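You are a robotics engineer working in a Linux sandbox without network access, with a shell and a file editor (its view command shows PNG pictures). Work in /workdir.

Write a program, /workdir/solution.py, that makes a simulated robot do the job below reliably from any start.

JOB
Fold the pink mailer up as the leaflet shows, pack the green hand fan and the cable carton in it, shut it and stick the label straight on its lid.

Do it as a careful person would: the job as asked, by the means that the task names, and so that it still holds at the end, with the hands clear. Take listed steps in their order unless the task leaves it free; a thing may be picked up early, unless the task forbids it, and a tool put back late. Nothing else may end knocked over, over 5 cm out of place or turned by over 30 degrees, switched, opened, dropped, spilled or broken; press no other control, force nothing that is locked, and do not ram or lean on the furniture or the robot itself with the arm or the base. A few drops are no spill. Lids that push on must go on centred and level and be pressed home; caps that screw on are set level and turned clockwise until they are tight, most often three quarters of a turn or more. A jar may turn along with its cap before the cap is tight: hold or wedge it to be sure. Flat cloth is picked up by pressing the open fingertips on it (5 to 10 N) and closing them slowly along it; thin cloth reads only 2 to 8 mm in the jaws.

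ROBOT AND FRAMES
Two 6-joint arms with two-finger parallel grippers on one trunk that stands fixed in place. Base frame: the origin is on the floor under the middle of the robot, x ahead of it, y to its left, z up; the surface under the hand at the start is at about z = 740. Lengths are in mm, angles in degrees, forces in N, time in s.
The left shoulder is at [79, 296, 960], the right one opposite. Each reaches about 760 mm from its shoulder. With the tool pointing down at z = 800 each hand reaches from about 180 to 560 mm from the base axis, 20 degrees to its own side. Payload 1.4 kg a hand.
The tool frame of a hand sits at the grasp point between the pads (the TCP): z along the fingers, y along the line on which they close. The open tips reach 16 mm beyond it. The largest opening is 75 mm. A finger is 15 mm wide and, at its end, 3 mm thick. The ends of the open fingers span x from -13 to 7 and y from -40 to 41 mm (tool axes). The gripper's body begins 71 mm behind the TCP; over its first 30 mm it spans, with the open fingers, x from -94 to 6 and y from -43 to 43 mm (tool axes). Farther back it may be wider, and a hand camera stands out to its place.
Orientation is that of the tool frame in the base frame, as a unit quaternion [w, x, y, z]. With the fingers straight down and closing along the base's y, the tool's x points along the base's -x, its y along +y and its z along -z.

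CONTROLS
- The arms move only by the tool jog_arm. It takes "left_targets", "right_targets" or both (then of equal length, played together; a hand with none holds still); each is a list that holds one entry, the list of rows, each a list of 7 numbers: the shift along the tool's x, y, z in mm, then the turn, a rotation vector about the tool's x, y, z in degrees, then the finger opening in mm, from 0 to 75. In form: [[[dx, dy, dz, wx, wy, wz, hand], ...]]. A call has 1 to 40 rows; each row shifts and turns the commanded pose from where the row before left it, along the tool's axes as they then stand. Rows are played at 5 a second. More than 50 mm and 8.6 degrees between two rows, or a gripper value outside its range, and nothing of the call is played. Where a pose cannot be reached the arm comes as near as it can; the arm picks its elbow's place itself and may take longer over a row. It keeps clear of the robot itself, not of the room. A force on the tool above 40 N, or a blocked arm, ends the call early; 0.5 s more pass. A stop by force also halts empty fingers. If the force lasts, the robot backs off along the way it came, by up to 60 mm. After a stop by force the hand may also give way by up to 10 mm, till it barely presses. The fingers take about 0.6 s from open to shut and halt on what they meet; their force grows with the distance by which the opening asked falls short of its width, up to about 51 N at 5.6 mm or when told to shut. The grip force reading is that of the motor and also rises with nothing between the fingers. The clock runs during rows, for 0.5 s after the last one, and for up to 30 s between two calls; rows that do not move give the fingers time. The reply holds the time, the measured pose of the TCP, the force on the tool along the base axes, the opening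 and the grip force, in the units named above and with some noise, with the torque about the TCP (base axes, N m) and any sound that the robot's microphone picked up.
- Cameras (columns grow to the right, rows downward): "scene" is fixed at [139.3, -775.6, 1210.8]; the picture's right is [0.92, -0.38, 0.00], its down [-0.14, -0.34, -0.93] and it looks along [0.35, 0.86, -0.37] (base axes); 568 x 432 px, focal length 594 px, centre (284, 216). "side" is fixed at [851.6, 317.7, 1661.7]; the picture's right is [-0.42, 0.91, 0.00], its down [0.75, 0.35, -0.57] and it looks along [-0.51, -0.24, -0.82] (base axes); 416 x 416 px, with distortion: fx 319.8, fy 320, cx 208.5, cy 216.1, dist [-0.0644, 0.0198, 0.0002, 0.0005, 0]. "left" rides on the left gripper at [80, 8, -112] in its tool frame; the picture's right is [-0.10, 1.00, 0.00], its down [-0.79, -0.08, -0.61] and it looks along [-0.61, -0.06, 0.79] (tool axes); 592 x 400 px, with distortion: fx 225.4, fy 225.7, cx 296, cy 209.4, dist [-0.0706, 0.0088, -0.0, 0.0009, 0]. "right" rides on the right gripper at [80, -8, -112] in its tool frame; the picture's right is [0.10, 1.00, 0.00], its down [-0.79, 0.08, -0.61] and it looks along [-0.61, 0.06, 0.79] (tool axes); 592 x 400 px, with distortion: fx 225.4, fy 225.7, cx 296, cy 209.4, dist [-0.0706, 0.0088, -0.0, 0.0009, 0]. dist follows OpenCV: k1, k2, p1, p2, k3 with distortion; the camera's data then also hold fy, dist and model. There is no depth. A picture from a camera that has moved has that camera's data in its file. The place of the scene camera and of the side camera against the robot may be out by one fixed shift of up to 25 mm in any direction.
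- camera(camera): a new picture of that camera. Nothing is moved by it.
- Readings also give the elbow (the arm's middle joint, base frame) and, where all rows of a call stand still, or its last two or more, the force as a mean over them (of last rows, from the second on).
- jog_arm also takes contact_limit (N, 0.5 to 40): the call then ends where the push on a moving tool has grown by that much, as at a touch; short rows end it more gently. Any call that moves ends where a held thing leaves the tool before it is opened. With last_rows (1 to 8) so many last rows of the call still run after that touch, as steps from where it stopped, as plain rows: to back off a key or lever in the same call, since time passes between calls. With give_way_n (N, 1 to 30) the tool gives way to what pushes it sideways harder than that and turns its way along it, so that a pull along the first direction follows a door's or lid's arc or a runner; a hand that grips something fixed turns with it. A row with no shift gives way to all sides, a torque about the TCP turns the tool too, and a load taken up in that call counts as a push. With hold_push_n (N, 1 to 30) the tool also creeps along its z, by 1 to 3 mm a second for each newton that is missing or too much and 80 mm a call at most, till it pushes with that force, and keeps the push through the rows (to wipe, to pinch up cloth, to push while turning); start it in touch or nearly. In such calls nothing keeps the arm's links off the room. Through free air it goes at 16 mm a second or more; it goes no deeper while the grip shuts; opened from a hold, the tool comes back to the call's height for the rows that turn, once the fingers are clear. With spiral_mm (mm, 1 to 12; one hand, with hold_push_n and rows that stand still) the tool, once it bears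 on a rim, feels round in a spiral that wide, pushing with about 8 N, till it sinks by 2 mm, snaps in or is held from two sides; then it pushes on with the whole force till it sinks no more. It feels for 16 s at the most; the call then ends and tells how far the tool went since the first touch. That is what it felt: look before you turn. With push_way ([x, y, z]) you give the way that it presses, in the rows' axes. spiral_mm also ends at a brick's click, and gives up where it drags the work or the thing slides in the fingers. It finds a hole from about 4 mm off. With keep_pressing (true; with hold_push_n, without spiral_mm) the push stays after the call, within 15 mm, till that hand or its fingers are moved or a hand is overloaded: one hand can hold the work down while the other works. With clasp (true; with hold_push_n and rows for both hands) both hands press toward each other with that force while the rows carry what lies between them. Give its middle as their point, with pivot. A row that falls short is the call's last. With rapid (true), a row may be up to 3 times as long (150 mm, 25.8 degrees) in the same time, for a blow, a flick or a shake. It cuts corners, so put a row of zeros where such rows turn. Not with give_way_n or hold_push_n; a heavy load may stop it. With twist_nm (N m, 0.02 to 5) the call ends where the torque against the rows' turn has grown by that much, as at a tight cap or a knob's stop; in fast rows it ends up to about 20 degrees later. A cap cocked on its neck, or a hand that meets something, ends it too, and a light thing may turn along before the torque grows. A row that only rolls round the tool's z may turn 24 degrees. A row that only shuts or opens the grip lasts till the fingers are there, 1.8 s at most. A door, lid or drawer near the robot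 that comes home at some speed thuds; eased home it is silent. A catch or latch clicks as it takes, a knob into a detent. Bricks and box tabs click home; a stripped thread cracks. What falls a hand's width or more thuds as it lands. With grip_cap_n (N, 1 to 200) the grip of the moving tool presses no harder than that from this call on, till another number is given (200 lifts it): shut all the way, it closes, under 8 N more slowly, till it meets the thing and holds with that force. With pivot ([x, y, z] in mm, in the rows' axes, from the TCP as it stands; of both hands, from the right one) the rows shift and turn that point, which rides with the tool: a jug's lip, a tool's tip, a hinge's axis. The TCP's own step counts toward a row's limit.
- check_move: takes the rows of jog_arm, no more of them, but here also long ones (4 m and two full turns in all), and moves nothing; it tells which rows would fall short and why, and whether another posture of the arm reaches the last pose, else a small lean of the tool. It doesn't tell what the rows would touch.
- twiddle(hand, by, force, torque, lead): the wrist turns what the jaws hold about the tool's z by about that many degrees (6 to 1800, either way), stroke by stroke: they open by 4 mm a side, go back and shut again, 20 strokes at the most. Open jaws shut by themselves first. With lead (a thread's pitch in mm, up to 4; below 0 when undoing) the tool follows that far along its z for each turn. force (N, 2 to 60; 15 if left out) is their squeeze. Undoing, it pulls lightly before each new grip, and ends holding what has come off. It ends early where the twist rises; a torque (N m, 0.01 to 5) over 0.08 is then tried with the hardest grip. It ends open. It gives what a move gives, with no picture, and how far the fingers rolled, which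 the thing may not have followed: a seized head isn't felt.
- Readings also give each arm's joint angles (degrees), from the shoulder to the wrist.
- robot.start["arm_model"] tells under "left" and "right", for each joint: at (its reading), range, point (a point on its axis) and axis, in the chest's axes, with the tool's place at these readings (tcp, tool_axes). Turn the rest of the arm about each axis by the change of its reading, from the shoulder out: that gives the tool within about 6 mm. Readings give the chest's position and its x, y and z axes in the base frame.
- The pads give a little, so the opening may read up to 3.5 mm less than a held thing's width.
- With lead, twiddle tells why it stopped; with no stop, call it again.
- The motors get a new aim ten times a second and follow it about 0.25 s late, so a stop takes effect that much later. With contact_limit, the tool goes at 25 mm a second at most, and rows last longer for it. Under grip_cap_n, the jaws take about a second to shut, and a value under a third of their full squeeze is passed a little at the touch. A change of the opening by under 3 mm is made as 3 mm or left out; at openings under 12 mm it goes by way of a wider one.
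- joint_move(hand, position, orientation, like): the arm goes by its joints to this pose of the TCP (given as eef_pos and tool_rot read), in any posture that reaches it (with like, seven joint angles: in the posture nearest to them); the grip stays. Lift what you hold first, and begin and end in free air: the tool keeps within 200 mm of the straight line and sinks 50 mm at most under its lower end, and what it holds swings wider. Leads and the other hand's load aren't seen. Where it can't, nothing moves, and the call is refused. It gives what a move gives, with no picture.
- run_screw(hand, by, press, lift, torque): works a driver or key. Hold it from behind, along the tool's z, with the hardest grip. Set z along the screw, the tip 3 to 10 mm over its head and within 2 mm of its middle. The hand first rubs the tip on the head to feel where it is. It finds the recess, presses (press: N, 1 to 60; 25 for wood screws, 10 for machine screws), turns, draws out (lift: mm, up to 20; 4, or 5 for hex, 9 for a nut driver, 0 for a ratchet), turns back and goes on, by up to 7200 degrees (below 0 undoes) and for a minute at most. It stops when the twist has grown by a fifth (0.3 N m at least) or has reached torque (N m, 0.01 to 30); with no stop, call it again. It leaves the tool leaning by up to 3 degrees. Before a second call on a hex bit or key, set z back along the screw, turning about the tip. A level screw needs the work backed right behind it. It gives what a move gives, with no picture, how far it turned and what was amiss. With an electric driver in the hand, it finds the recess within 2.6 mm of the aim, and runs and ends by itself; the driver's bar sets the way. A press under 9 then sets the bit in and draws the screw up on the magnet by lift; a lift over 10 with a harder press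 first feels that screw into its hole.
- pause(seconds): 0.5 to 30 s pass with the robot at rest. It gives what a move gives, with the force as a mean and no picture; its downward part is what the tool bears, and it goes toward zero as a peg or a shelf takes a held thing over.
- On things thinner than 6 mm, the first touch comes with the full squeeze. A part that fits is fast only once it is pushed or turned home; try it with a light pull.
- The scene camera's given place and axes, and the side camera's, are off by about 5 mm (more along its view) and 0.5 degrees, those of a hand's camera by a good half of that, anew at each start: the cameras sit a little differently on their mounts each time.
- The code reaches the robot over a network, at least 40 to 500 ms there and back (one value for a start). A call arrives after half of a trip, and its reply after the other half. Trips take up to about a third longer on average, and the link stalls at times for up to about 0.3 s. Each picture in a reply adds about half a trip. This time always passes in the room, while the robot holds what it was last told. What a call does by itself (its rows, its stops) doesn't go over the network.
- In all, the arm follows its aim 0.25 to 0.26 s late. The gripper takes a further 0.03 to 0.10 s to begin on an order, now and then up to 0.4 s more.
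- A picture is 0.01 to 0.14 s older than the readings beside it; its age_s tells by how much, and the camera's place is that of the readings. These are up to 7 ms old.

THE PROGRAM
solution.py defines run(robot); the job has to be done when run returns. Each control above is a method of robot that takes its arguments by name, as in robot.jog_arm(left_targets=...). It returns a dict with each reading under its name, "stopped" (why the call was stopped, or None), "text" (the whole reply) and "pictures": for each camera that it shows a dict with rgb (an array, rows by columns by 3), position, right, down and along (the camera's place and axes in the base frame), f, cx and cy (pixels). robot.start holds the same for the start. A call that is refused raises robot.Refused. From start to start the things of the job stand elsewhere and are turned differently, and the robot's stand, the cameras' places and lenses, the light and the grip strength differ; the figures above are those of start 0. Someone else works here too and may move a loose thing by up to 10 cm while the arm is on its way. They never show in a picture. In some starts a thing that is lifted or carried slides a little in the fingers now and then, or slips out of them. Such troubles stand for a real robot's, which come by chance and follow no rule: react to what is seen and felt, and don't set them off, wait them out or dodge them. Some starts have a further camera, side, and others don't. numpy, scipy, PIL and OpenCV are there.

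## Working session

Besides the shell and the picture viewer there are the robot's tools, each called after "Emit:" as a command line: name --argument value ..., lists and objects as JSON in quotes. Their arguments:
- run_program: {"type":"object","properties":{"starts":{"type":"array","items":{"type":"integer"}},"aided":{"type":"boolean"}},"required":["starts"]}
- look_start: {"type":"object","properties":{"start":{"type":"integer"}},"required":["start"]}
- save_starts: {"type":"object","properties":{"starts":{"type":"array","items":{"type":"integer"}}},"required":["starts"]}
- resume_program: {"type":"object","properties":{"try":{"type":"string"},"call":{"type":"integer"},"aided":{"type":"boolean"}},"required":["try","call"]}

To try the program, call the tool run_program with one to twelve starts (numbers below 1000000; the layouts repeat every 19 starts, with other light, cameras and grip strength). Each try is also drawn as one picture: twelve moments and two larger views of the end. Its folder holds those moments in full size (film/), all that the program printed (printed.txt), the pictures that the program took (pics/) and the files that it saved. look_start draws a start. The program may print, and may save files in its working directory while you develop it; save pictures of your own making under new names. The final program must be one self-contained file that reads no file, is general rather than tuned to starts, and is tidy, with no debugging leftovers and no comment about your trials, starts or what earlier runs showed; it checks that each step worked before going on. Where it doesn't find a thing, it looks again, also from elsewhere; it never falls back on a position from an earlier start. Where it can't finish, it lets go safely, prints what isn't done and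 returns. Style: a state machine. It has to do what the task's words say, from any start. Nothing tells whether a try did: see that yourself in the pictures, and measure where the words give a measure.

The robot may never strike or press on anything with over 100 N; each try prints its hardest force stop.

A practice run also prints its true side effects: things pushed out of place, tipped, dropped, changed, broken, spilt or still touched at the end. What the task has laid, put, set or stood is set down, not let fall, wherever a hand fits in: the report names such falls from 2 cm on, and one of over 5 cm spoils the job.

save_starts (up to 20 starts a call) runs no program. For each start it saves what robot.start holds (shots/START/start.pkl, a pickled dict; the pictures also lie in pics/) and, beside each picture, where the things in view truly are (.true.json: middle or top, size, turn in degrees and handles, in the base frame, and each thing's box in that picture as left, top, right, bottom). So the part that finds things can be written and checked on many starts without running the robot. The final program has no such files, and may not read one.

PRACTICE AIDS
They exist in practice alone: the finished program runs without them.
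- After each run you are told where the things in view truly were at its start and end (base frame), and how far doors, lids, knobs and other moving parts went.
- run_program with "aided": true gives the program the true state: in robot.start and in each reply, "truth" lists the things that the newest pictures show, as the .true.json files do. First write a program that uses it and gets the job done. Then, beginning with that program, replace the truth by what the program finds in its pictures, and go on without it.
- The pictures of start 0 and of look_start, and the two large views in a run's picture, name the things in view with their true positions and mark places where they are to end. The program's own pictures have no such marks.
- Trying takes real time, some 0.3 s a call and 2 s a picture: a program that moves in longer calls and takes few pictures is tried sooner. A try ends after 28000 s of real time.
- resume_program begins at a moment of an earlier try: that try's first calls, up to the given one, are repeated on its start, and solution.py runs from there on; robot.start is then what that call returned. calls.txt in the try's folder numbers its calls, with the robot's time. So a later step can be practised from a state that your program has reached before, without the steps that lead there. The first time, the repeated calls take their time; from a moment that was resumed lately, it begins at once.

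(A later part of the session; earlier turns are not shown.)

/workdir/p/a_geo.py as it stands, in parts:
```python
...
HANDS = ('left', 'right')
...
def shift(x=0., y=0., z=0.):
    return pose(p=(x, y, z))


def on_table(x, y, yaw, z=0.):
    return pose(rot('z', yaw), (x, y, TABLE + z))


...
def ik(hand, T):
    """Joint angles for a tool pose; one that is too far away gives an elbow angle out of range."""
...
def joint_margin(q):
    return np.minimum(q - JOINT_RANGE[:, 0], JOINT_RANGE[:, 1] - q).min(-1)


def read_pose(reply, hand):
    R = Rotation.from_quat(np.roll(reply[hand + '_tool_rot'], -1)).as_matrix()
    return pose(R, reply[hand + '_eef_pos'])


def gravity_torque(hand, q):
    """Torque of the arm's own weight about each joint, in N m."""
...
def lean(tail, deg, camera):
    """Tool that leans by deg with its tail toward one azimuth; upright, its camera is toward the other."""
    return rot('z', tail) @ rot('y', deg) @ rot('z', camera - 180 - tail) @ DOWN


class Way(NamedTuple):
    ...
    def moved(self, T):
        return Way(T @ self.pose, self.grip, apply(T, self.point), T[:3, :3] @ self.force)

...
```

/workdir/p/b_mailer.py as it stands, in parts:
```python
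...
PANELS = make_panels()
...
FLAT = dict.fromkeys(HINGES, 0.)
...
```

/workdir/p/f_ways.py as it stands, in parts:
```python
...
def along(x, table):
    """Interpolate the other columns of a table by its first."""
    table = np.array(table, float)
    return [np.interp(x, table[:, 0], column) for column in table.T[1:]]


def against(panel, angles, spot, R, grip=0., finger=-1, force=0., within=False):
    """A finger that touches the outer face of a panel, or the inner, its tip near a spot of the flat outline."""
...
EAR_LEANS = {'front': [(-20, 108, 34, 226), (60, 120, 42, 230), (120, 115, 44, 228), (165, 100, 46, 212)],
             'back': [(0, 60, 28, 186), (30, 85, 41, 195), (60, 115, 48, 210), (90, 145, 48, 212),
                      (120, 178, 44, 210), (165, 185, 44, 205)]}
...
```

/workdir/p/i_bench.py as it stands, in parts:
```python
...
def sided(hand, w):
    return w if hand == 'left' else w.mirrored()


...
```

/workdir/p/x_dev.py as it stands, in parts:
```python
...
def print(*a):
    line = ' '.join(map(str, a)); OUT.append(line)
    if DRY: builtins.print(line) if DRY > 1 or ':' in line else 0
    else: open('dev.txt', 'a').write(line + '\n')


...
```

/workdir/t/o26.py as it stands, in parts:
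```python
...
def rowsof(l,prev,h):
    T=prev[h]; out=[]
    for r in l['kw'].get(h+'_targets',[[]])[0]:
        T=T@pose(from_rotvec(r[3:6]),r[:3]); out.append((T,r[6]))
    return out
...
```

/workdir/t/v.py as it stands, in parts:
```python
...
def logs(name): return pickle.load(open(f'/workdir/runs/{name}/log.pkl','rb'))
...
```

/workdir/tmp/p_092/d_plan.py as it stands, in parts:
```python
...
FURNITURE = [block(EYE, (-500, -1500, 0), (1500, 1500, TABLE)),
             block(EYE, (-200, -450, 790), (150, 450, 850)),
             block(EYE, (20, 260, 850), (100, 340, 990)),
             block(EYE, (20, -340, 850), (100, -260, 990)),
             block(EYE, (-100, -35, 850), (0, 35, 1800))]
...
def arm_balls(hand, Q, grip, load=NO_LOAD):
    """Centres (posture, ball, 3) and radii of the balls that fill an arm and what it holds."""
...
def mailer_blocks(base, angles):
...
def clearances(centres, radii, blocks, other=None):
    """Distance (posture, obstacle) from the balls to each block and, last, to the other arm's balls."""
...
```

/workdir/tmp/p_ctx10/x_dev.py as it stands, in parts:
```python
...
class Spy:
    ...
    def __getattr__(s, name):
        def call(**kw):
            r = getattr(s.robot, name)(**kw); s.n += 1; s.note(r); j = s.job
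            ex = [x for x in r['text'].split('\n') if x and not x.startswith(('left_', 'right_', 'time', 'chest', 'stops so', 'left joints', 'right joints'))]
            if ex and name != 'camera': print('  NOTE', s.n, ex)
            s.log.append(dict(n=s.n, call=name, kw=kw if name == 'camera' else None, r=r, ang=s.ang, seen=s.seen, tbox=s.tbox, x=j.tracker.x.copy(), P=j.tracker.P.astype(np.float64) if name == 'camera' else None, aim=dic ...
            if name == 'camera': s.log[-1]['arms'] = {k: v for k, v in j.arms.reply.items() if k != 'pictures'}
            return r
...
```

```bash
cd /workdir/t; cat > o29.py <<'E'
from v import *
import re
for name,ns,h in (('097_start57',(152,),'right'),('097_start60',(154,),'right'),('097_start68',(151,),'right'),('097_start62',range(195,204),'right')):
    L=logs(name)
    for l in L:
        if l['n'] in ns and l['call']=='jog_arm': print(name,l['n'],l['stack'][-3],np.delete(l['r'][h+'_joint angles'],2),'aim',ik(h,l['aim'][h]).round(1),l['r'][h+'_ft_force'],l['r'][h+'_wrist_torque'],len(l['kw'].get(h+'_targets',[[]])[0]))
print(L[0]['arms']['arm_model']['right'] if 'arm_model' in L[0]['arms'] else '')
for name,n in (('097_start71',43),('097_start60',278),('097_start73',372)):
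    L=logs(name); i=next(i for i,l in enumerate(L) if l['n']==n); l=L[i]; print(name,n,'rows',[len(v[0]) for k,v in l['kw'].items() if 'targets' in k],'dt',l['r']['time_s']-L[i-1]['r'].get('time_s',L[i-1]['arms']['time_s']),[k for k in l['r'] if 'reach' in k], l['r']['stopped'])
exec(open('o26.py').read().split('res=')[0].split('\n',2)[2])
L=logs('097_start71'); i=next(i for i,l in enumerate(L) if l['n']==43); R=rowsof(L[i],L[i-1]['aim'],'left')
for T,g in R[9:15]:
    c,r=arm_balls('left',ik('left',T),g); G=np.array([clearances(c[:,[k]],r[[k]],FURNITURE)[0] for k in range(len(r))]); k,b=np.unravel_index(G[:,1:].argmin(),G[:,1:].shape); print(T[:3,3].round(),G[:,1:].min().round(),'ball',k,c[0,k].round(),'block',b+1)
print(L[i]['r']['left_eef_pos'])
E
python3 o29.py | cut -c1-900; python3 v.py 097:60 155,156,157,158 2 1 r
```

```text
097_start57 152 goto [13.9 80.2 30.7 85.3 63.8 17. ] aim [13.9 78.6 30.6 84.2 63.4 17.3] [9.0, 1.0, -2.9] [0.0, 0.06, 0.02] 13
097_start60 154 goto [16.5 80.9 29.8 82.3 65.  16.3] aim [16.5 78.6 30.3 81.2 64.8 16. ] [7.4, 2.3, -2.2] [-0.02, 0.07, -0.03] 11
097_start68 151 goto [ 6.3 76.8 37.2 85.4 63.2 12.9] aim [ 6.4 74.3 39.7 83.3 63.5 12.7] [9.3, 0.2, -1.8] [0.0, 0.09, 0.01] 12
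097_start62 195 do [  3.5  16.7 149.7 -12.6  57.9  60.1] aim [  3.5  16.8 149.6 -12.4  57.6  60.1] [1.0, 2.0, -1.5] [-0.01, -0.01, -0.04] 15
097_start62 199 goto [ 7.3 69.1 48.7 74.  65.2  9.1] aim [ 7.6 69.9 47.9 74.2 65.3  8.9] [-4.6, 0.3, 0.3] [0.02, -0.04, -0.04] 12
097_start62 201 do [ 42.8  32.7 122.2  -5.6 123.1  57.3] aim [ 42.9  33.2 121.6  -6.8 122.7  57.4] [-2.7, -2.3, 1.8] [0.05, 0.02, 0.0] 33
097_start62 202 do [  0.4  20.2 134.8  -2.   50.8  39.5] aim [  0.3  20.3 135.   -2.1  50.4  39.3] [3.3, 0.5, -2.0] [-0.02, -0.04, -0.02] 21
{'at': [33.56, 20.29, 0.0, 86.42, 73.42, 89.67, 33.4], 'range': [[-148.0, 173.0], [-88.0, 118.0], [0.0, 0.0], [2.0, 175.0], [-88.0, 88.0], [2.0, 178.0], [-118.0, 118.0]], 'point': [[60.0, -300.0, -40.9], [76.7, -288.9, 0.0], [76.7, -288.9, 0.0], [153.0, -238.3, 247.6], [362.9, -99.1, 234.6], [395.7, -77.3, 160.5], [362.6, -99.1, 125.3]], 'axis': [[0.0, 0.0, 1.0], [-0.5528, 0.8333, 0.0], [0.0, 0.0, 0.0], [-0.5528, 0.8333, 0.0], [-0.5528, 0.8333, 0.0], [-0.8333, -0.5528, 0.0023], [-0.0051, 0.0035, -1.0]], 'slides': [False, False, False, False, False, False, False], 'tcp': [317.9, -98.7, -5.5], 'tool_axes': [[-1.0, -0.0028, 0.0051], [-0.0028, 1.0, 0.0035], [-0.0051, 0.0035, -1.0]]}
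097_start71 43 rows [14] dt 4.0 ['left hand out of reach, approached as far as the arm can'] None
097_start60 278 rows [13] dt 3.1999999999999886 ['left hand out of reach, approached as far as the arm can'] None
097_start73 372 rows [20] dt 4.600000000000023 ['right hand out of reach, approached as far as the arm can'] None
[287. 294. 802.] 90.0 ball 47 [253. 307. 871.] block 1
[251. 284. 794.] 53.0 ball 47 [217. 298. 862.] block 1
[215. 275. 784.] 16.0 ball 47 [181. 289. 852.] block 1
[215. 275. 784.] 16.0 ball 47 [181. 289. 852.] block 1
[215. 275. 784.] 16.0 ball 47 [181. 289. 852.] block 1
[217.0, 277.1, 785.7]
```

View /workdir/tmp/a.png

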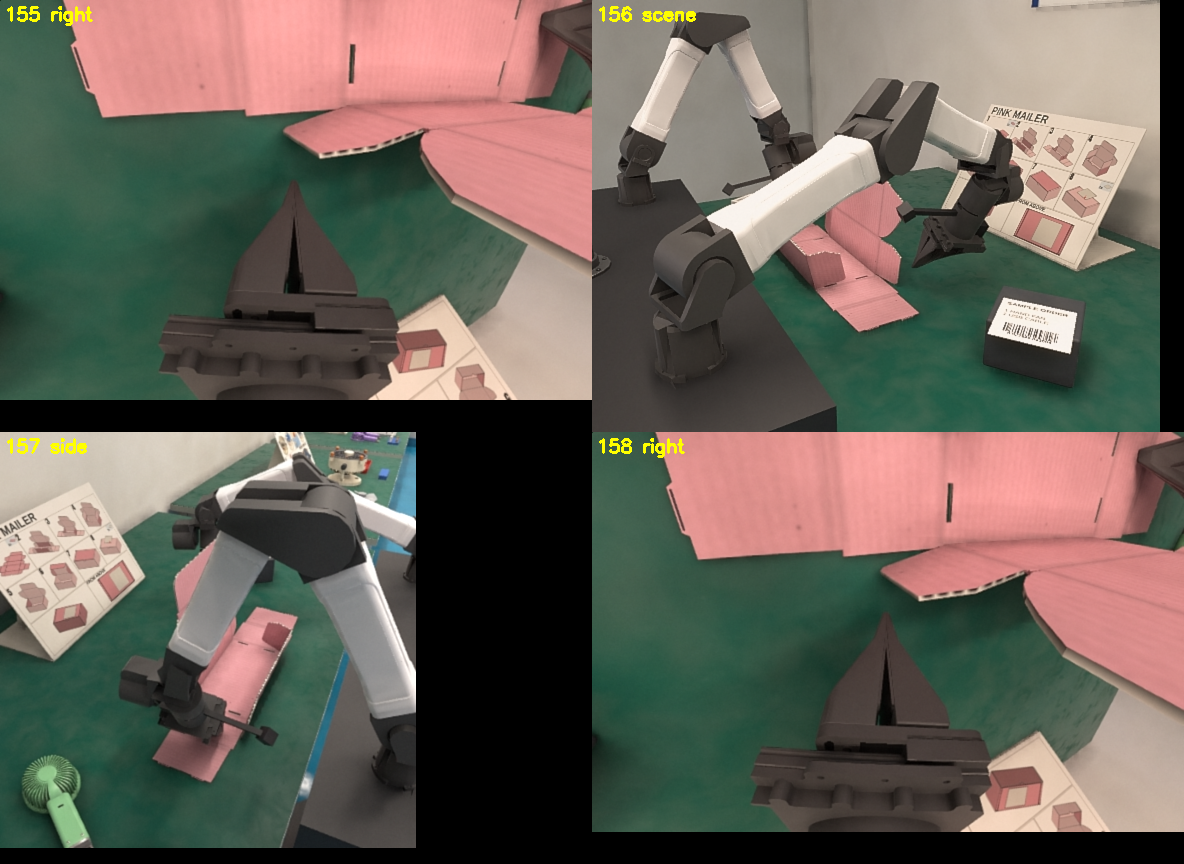

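```bash
cd /workdir/t; cat > o30.py <<'E'
"reading minus command at free rests, against gravity torque and the way of the last motion"
from v import *
import glob
exec(open('o26.py').read().split('res=')[0].split('\n',2)[2])
ALL=[]
for d in sorted(glob.glob('/workdir/runs/097_start*')):
    name=d.split('/')[-1]; L=logs(name); D={h:[] for h in HANDS}
    for p,l in zip(L,L[1:]):
        if 'out of reach' in l['r'].get('text',''): break
        if l['call']=='jog_arm' and l['stack'][-2]=='travel' and not l['r']['stopped']:
            h='left' if 'left_targets' in l['kw'] else 'right'; Q=np.array([ik(h,p['aim'][h])]+[ik(h,T) for T,_ in rowsof(l,p['aim'],h)]); q=Q[-1]
            dirn=np.array([np.clip((q[j]-next((x for x in Q[::-1,j] if abs(x-q[j])>1.5),q[j]))/1.5,-1,1) for j in range(6)])
            D[h].append((ik(h,read_pose(l['r'],h))-q,gravity_torque(h,q),dirn,q))
    s=name[-2:]
    for h in HANDS:
        E,G,S,Q=map(np.array,zip(*D[h])); ALL.append((E,G,S,Q,h))
        for j in (1,2,3):
            A=np.c_[np.ones(len(E)),G[:,j],S[:,j]]; c=np.linalg.lstsq(A,E[:,j],rcond=None)[0]; s+=f' {h[0]}{j}: {c[0]:+.1f} {c[1]:+.2f} {c[2]:+.1f} ({np.std(E[:,j]-A@c):.1f})'
    print(s)
E,G,S,Q=(np.vstack([a[k] for a in ALL]) for k in range(4))
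pickle.dump(ALL,open('/workdir/tmp/sag.pkl','wb'))
for j in range(6):
    A=np.c_[np.ones(len(E)),G[:,j],S[:,j]]; c=np.linalg.lstsq(A,E[:,j],rcond=None)[0]; print(j,c.round(2).tolist(),'sd',E[:,j].std().round(2),np.std(E[:,j]-A@c).round(2),'G',G[:,j].min().round(1),G[:,j].max().round(1))
for a,b in zip(range(-10,90,10),range(0,100,10)):
    m=(Q[:,1]>a)&(Q[:,1]<=b)
    if m.any(): print(a,m.sum(),E[m].mean(0).round(2).tolist(),E[m].std(0).round(2).tolist())
E
python3 o30.py
```

```text
57 l1: +0.4 -0.04 -0.4 (0.2) l2: -0.6 +0.11 -0.3 (0.4) l3: -0.0 -0.16 -0.3 (0.4) r1: -2.3 +0.29 -0.2 (0.8) r2: -0.7 +0.08 +0.3 (0.9) r3: +0.3 -0.08 +0.0 (0.6)
58 l1: +0.4 -0.02 -0.2 (0.1) l2: -0.0 -0.01 -0.4 (0.5) l3: +0.1 -0.07 -0.3 (0.5) r1: -0.8 +0.11 -0.4 (0.2) r2: -0.2 +0.03 -0.2 (0.3) r3: +0.2 -0.29 -0.4 (0.2)
60 l1: +0.0 -0.02 -0.4 (0.3) l2: -0.3 +0.13 -0.3 (0.4) l3: -0.0 -0.19 -0.4 (0.3) r1: -0.8 +0.08 -0.3 (0.6) r2: +0.3 -0.05 -0.3 (0.4) r3: +0.0 -0.09 +0.1 (0.4)
61 l1: -0.6 +0.07 -0.3 (0.5) l2: -0.1 +0.10 -0.1 (0.7) l3: -0.1 +0.34 -0.1 (0.6) r1: +0.2 -0.03 -0.3 (0.3) r2: +0.1 +0.02 -0.2 (0.5) r3: -0.2 +0.54 -0.1 (0.4)
62 l1: +0.1 +0.01 -0.2 (0.5) l2: +0.5 -0.15 +0.0 (0.8) l3: +0.2 +0.26 -0.1 (0.5) r1: -0.1 +0.01 -0.3 (0.3) r2: -0.1 -0.01 -0.2 (0.3) r3: +0.4 +0.13 -0.2 (0.4)
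65 l1: -0.5 +0.07 -0.4 (0.3) l2: -0.6 +0.05 -0.0 (0.6) l3: +0.5 -0.18 -0.0 (0.5) r1: -0.4 +0.04 -0.4 (0.3) r2: -0.3 +0.05 -0.2 (0.3) r3: +0.1 -0.22 -0.2 (0.3)
66 l1: -0.4 +0.03 -0.4 (0.3) l2: +0.2 -0.02 -0.1 (0.5) l3: +0.0 +0.03 -0.1 (0.3) r1: -0.0 +0.00 -0.4 (0.2) r2: +0.6 -0.11 -0.4 (0.3) r3: +0.1 -0.42 -0.3 (0.3)
68 l1: +0.2 -0.03 -0.3 (0.2) l2: -0.3 +0.12 -0.3 (0.4) l3: -0.1 -0.14 -0.4 (0.4) r1: -1.3 +0.15 -0.3 (0.6) r2: +0.0 -0.07 +0.1 (0.6) r3: +0.3 -0.21 -0.1 (0.5)
70 l1: +0.3 -0.03 -0.4 (0.3) l2: +0.8 -0.06 -0.5 (0.4) l3: -0.5 -0.29 -0.4 (0.4) r1: -0.0 +0.00 -0.2 (0.3) r2: -1.6 +0.32 -0.1 (0.5) r3: +0.3 -0.87 -0.4 (0.4)
71 l1: +0.2 -0.03 -0.2 (0.2) l2: -0.7 +0.18 -0.1 (0.3) l3: -0.1 -0.16 -0.2 (0.2) r1: -1.8 +0.24 -0.3 (0.2) r2: -1.4 +0.24 -0.0 (0.2) r3: +0.1 +0.04 -0.1 (0.1)
73 l1: -0.4 +0.03 -0.4 (0.4) l2: -0.0 +0.07 -0.2 (0.4) l3: -0.2 +0.29 -0.2 (0.3) r1: -0.7 +0.09 -0.3 (0.3) r2: -0.7 +0.03 +0.1 (0.4) r3: +0.5 +0.10 -0.1 (0.4)
74 l1: +0.3 -0.04 -0.2 (0.3) l2: +0.1 -0.03 -0.3 (0.6) l3: +0.1 +0.12 -0.3 (0.4) r1: +0.7 -0.07 -0.2 (0.4) r2: +0.0 -0.07 -0.4 (0.6) r3: +0.4 -0.28 -0.2 (0.5)
0 [-0.03, 0.0, -0.1] sd 0.24 0.22 G 0.0 0.0
1 [-0.28, 0.03, -0.32] sd 0.52 0.45 G 3.0 14.1
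2 [-0.14, 0.02, -0.16] sd 0.64 0.62 G 2.2 6.4
3 [0.13, -0.04, -0.18] sd 0.53 0.5 G -0.7 1.5
4 [-0.06, 0.29, -0.2] sd 0.3 0.2 G -0.5 0.6
5 [-0.02, 0.0, -0.21] sd 0.35 0.28 G 0.0 0.0
-10 7 [-0.03, 0.04, 0.21, 0.12, -0.25, -0.16] [0.29, 0.54, 0.37, 0.31, 0.27, 0.28]
0 36 [0.05, 0.23, -0.1, 0.11, 0.17, 0.11] [0.19, 0.33, 0.33, 0.31, 0.2, 0.32]
10 119 [-0.08, 0.03, -0.11, 0.29, 0.03, -0.19] [0.22, 0.41, 0.39, 0.37, 0.28, 0.31]
20 227 [-0.02, -0.13, 0.02, 0.06, -0.04, -0.0] [0.25, 0.4, 0.51, 0.49, 0.28, 0.34]
30 108 [-0.07, -0.12, -0.14, 0.26, -0.07, -0.04] [0.28, 0.4, 0.48, 0.41, 0.33, 0.42]
40 42 [-0.01, -0.04, -0.18, 0.15, -0.07, 0.03] [0.22, 0.67, 1.0, 0.63, 0.33, 0.3]
50 41 [-0.03, -0.34, 0.35, -0.13, -0.04, -0.03] [0.15, 0.43, 0.72, 0.69, 0.25, 0.4]
60 48 [-0.03, -0.34, 0.22, -0.06, 0.09, -0.04] [0.16, 0.43, 0.81, 0.6, 0.3, 0.23]
70 16 [-0.12, 0.15, 0.11, 0.17, 0.01, 0.05] [0.16, 1.14, 1.51, 1.06, 0.33, 0.29]
80 4 [-0.12, 1.95, -1.14, 1.16, 0.18, -0.06] [0.11, 1.4, 1.62, 1.03, 0.05, 0.33]
```

```bash
cd /workdir/t; cat data.py | head -12; cat > o31.py <<'E'
"search the leans at the back ear"
from v import *
import itertools
BOXES=[on_table(x,y,a) for x in (383,) for y in (5,60,125) for a in (-3,3)]
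def score(w,angles,extra=()):
    q1=q3=-99; jm=99; 
    for h in HANDS:
        Q=np.array([ik(h,sided(h,u).moved(B).pose) for B in BOXES for u in (w,*extra)]); q1=max(q1,Q[:,1].max()); q3=max(q3,Q[:,3].max()); jm=min(jm,joint_margin(Q).min())
    B=BOXES[2]; c,r=arm_balls('left',ik('left',w.moved(B).pose),0)
    names=[n for n in PANELS for _ in range(2 if n.endswith('wing') else 1)]; bl=mailer_blocks(B,angles)
    keep=np.ones(len(r),bool); keep[[0,1,2,3,4,5,16,17,18,19,20,21]]=False
    g=clearances(c[:,keep],r[keep],bl+FURNITURE[:1])[0]; g[[n=='left back ear' for n in names]+[False]]+=8
    return q1,q3,jm,g.min(),(names+['table'])[g.argmin()]
def ear(angle,R,wall=86): return against('left back ear',{**FLAT,'back':wall,'left back ear':angle},(79,157),R)
for angle in (-27,-10,10,30,60):
    ang={**FLAT,'back':88,'front':84,'left back ear':max(angle,-15),'left front ear':78,'left wing':3}
    R0=lean(*along(angle,EAR_LEANS['back'])); ex=lambda w:[w.moved(shift(0,25,15))] if angle<-20 else []
    w=ear(angle,R0); print(angle,'now',np.round(along(angle,EAR_LEANS['back'])),[round(x,1) if not isinstance(x,str) else x for x in score(w,ang,ex(w))])
    res=[]
    for az,t,cam in itertools.product(range(70,131,10),range(28,58,7),range(160,251,15)):
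        w=ear(angle,lean(az,t,cam)); s=score(w,ang,ex(w)); res.append((min(72-s[0]+8,s[2],s[3]+2),az,t,cam,s))
    for r in sorted(res,reverse=True)[:5]: print('   ',round(r[0],1),r[1:4],[round(x,1) if not isinstance(x,str) else x for x in r[4]])
E
time python3 o31.py 2>&1 | sed 's/np.float64//g'
```

```text
from tool import *
CHAIN=[('030',0,20),('038',21,44),('045',45,71),('048',72,106),('064',107,120),('067',121,146),('076',147,203),('077',204,225),('079',226,275),('083',276,334),('090',335,400)]
def chain_logs():
    out=[]
    for r,a,b in CHAIN:
        for l in load(r):
            if a<=l['n']<=b: l['run']=r; out.append(l)
    return out
def hand_pics(L):
    return [l for l in L if l['call']=='camera' and l['kw']['camera'] in HANDS]
if __name__=='__main__':
    L=chain_logs(); H=hand_pics(L); print(len(H)); ims=[]
-27 now [ 60.  28. 186.] [(88.2), (188.3), (-112.7), (11.5), 'left wing']
    19.7 (100, 35, 205) [(60.3), (56.1), (31.9), (18.5), 'left back ear']
    19.6 (110, 56, 190) [(60.0), (43.4), (32.0), (17.6), 'left back ear']
    19.1 (110, 42, 220) [(57.1), (43.0), (45.0), (17.1), 'left back ear']
    19.0 (100, 35, 190) [(59.9), (56.0), (32.0), (17.0), 'left back ear']
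    18.9 (100, 42, 175) [(60.7), (57.6), (30.4), (16.9), 'left wing']
-10 now [ 60.  28. 186.] [(87.8), (127.0), (-51.1), (14.0), 'left back ear']
    18.0 (100, 56, 160) [(62.0), (55.7), (32.0), (16.2), 'left back ear']
    16.5 (110, 56, 205) [(59.1), (36.3), (32.0), (14.5), 'left back ear']
    16.2 (100, 49, 205) [(63.8), (53.6), (34.4), (14.6), 'left back ear']
    16.1 (110, 56, 190) [(57.4), (35.9), (32.0), (14.1), 'left back ear']
    16.0 (100, 49, 190) [(62.3), (53.3), (34.7), (14.0), 'left back ear']
10 now [ 68.  32. 189.] [(71.6), (76.4), (11.6), (14.5), 'left wing']
    21.3 (100, 56, 160) [(58.7), (54.3), (32.0), (19.7), 'left back ear']
    20.3 (110, 56, 205) [(56.4), (35.9), (32.0), (18.3), 'left back ear']
    20.3 (110, 56, 190) [(54.7), (35.6), (32.0), (18.3), 'left back ear']
    20.1 (110, 56, 175) [(52.5), (34.6), (32.0), (18.1), 'left back ear']
    20.1 (110, 56, 160) [(50.1), (33.3), (32.0), (18.1), 'left back ear']
30 now [ 85.  41. 195.] [(61.7), (63.4), (24.6), (5.2), 'left wing']
    23.5 (110, 56, 190) [(51.7), (33.4), (32.0), (21.5), 'left back ear']
    23.2 (110, 56, 175) [(49.5), (32.5), (32.0), (21.2), 'left back ear']
    22.1 (100, 56, 175) [(57.9), (52.6), (32.0), (23.3), 'left back ear']
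    21.8 (120, 56, 190) [(44.6), (12.4), (32.7), (19.8), 'left back ear']
    21.7 (120, 56, 205) [(46.6), (12.8), (32.6), (19.7), 'left back ear']
60 now [115.  48. 210.] [(43.1), (19.2), (40.2), (19.5), 'left wing']
    26.8 (120, 56, 205) [(44.1), (7.5), (32.7), (24.8), 'left inner']
    25.6 (130, 56, 220) [(43.8), (-13.0), (27.4), (23.6), 'left back ear']
    25.4 (130, 56, 205) [(41.9), (-12.8), (27.7), (23.4), 'left back ear']
    25.2 (120, 49, 220) [(42.0), (10.6), (36.7), (23.2), 'left back ear']
    23.6 (120, 56, 190) [(42.5), (6.9), (32.9), (21.6), 'left wing']
real	0m3.474s
user	0m3.565s
sys	0m0.088s
```

```bash
cd /workdir/t; cat dry.py | cut -c1-330; cat tool.py | head -12 | cut -c1-250
```

```text
"usage: dry.py layouts [verbose]; kinematic run of the whole job with true places"
import sys,pickle,os,builtins
sys.path.insert(0,'/workdir/t'); import data as T, numpy as np, time
g={'__name__':'sol'}; exec(compile(open(os.environ.get('SOL','/workdir/solution.py')).read(),'solution.py','exec'),g); g['DRY']=2 if len(sys.argv)>2 else 1; g['RESUME']=False; g['STOP']=os.environ.get('STOP'); g['TRIES']=1; worst={}
class Fake:
    Refused=KeyboardInterrupt
    def __init__(s,n): s.start=T.start(n); s.start.pop('truth',0); s.t=0; s.last={}; s.w={}
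    def __getattr__(s,k):
        def call(**kw):
            j=s.job; r=dict(s.start,stopped=None,text='time: 0',truth=[]); s.t+=.5+.2*max([len(v[0]) for a,v in kw.items() if a.endswith('targets')],default=0); r['time_s']=s.t
            for h in T.HANDS:
                A=s.last.get(h,j.arms.aim[h]); r[h+'_eef_pos']=A[:3,3]; r[h+'_tool_rot']=np.roll(T.Rotation.from_matrix(A[:3,:3]).as_quat(),1); r[h+'_width']=max(j.arms.grip[h],s.w.get(h,2.5))
            j.arms.clicks+=2
            return r
        return call
D=g['Dev']; J=g['Job']; init=D.__init__
def init2(s,r): fake.job=s; init(s,r)
D.__init__=init2
follow=g['Arms'].follow; travel=g['Arms'].travel; true={}
def follow2(s,ways,*a,**k):
    f=sys._getframe(1)
    while f.f_code.co_name in('do','follow2'): f=f.f_back
    name=f.f_code.co_name; j=fake.job; w=worst.setdefault(name,dict(lim=(99,),hand=(99,),plate=(99,),goods=(99,),feeder=(99,)))
    for i in range(min(map(len,ways.values()))):
        for h in ways: true[h]=(ways[h][i].pose,ways[h][i].grip)
        B={h:T.arm_balls(h,T.ik(h,true.get(h,(s.where(h),))[0]),true.get(h,(0,s.grip[h]))[1]) for h in T.HANDS}
        w['hand']=min(w['hand'],(T.clearances(*B['left'],[],B['right']).min(),))
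        for h in ways:
            q=T.ik(h,s.aim_for(h,ways[h][i])); w['lim']=min(w['lim'],(T.joint_margin(q),h[0],str(q.round())))
            w['plate']=min(w['plate'],(T.clearances(*T.arm_balls(h,q,ways[h][i].grip),T.FURNITURE[1:]).min(),h[0]))
            gaps=T.clearances(*B[h],j.surroundings()[5:])[0]
            if name not in('peel_label',): w['feeder']=min(w['feeder'],(gaps[0],h[0]))
            if name not in('pick','pull','put') and len(gaps)>1: w['goods']=min(w['goods'],(gaps[1:].min(),h[0]))
    for h in ways: fake.last[h]=s.tracker.command(h,ways[h][-1].pose)
    follow(s,ways,*a,**k)
def travel2(s,h,w,*a,**k):
    fake.last.pop(h,0); true.pop(h,0); t=time.time()
    try: travel(s,h,w,*a,**k)
    except g['Trouble']:
        pickle.dump((h,T.ik(h,s.where(h)),T.ik(h,w.pose),max(w.grip,s.grip[h]),s.load[h],[tuple(b) for b in a[0]],s.balls(T.OTHER[h])),open(f'/workdir/tmp/fail{N}.pkl','wb')); raise
    if time.time()-t>8: print('slow plan %.0f s'%(time.time()-t),sys._getframe(2).f_code.co_name)
g['Arms'].follow=follow2; g['Arms'].travel=travel2
D.look=D.find_mailer=D.sight=D.recover=lambda s,*a,**k:None; D.views=lambda s,*a:[]
def check(s,h):
    for k,v in s.expected.items(): s.tracker.expect(k,v)
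D.lag=lambda s,h:0
D.check=check
pick=J.pick
def pick2(s,name,grasp): fake.w['left']=g['GOODS'][name].width; pick(s,name,grasp); fake.w['left']=2.5
J.pick=pick2
D.locate=lambda s,n,*a:T.shift(x=-125)@s.things[n]
g['fit_label']=lambda p,c,guess,*a:(guess,60); g['fit_goods']=lambda t,v,n,guess:(guess,1)
D.in_box=lambda s,n:s.goto('left',g['OVER_BOX']) or True
class V:
    def __init__(s,n): s.name=n; s.pic=fake.start['pictures'][n]; s.white=np.ones(s.pic['rgb'].shape[:2])
D.view=lambda s,n:V(n)
def survey(s):
    t=s.tracker; tr=T.truth(N); b=tr['pink mailer']; t.place([*b['centre'][:2],T.wrap(b['yaw']+90)],3); at=lambda k,a,z=0:T.on_table(*tr[k]['centre'][:2],tr[k]['yaw']+a,z)
    views=[g['View'](k,p,fake.start) for k,p in fake.start['pictures'].items()]
    for w in [g['LOOKOUTS'][0],*g['CLOSE_LOOKS'],g['LOOKOUTS'][1]]:
        for h in sorted(T.HANDS,key=lambda h:-T.SIDE[h]*s.arms.reading(h)[1,3]): s.arms.travel(h,g['sided'](h,w),s.surroundings())
    s.things={'fan':at('green hand fan',90),'carton':at('cable carton',0)}; s.feeder=at('label',90,75); s.plan_work(views); return 'clear_table'
J.survey=survey
for N in eval('[%s]'%sys.argv[1]):
    fake=Fake(N); worst.clear(); true.clear(); g['OUT'].clear(); print('---',N); j=g['run'](fake)
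    print(' ',*[l for l in g['OUT'] if l.startswith(('park','edge','grip'))])
    for t,w in worst.items():
        bad=[f"{k} {v[0]:.0f} {' '.join(v[1:])}" for k,v in w.items() if v[0]<dict(lim=3,hand=8,plate=14,goods=6,feeder=8)[k]]
        if bad: print('  ',t,'; '.join(bad))
import glob,pickle,sys,os
for _f in sorted(glob.glob('/workdir/p/[a-w]*_*.py')): exec(compile(open(_f).read(),_f,'exec'))
from scipy.spatial import cKDTree, ConvexHull
np.set_printoptions(suppress=True, precision=1, linewidth=200)
SHORT = {h: (h[0].upper() + {'front ear': 'fe', 'back ear': 'be'}.get(h.split(' ', 1)[1], h.split()[-1][:3]) if ' ' in h else h) for h in HINGES}
LONG = {v: k for k, v in SHORT.items()}
def A(base=FLAT,**kw):
    a=dict(base)
    for k,v in kw.items():
        for n in HINGES:
            if SHORT[n]==k or SHORT[n][1:]==k and ' ' in n: a[n]=v
    return a
```

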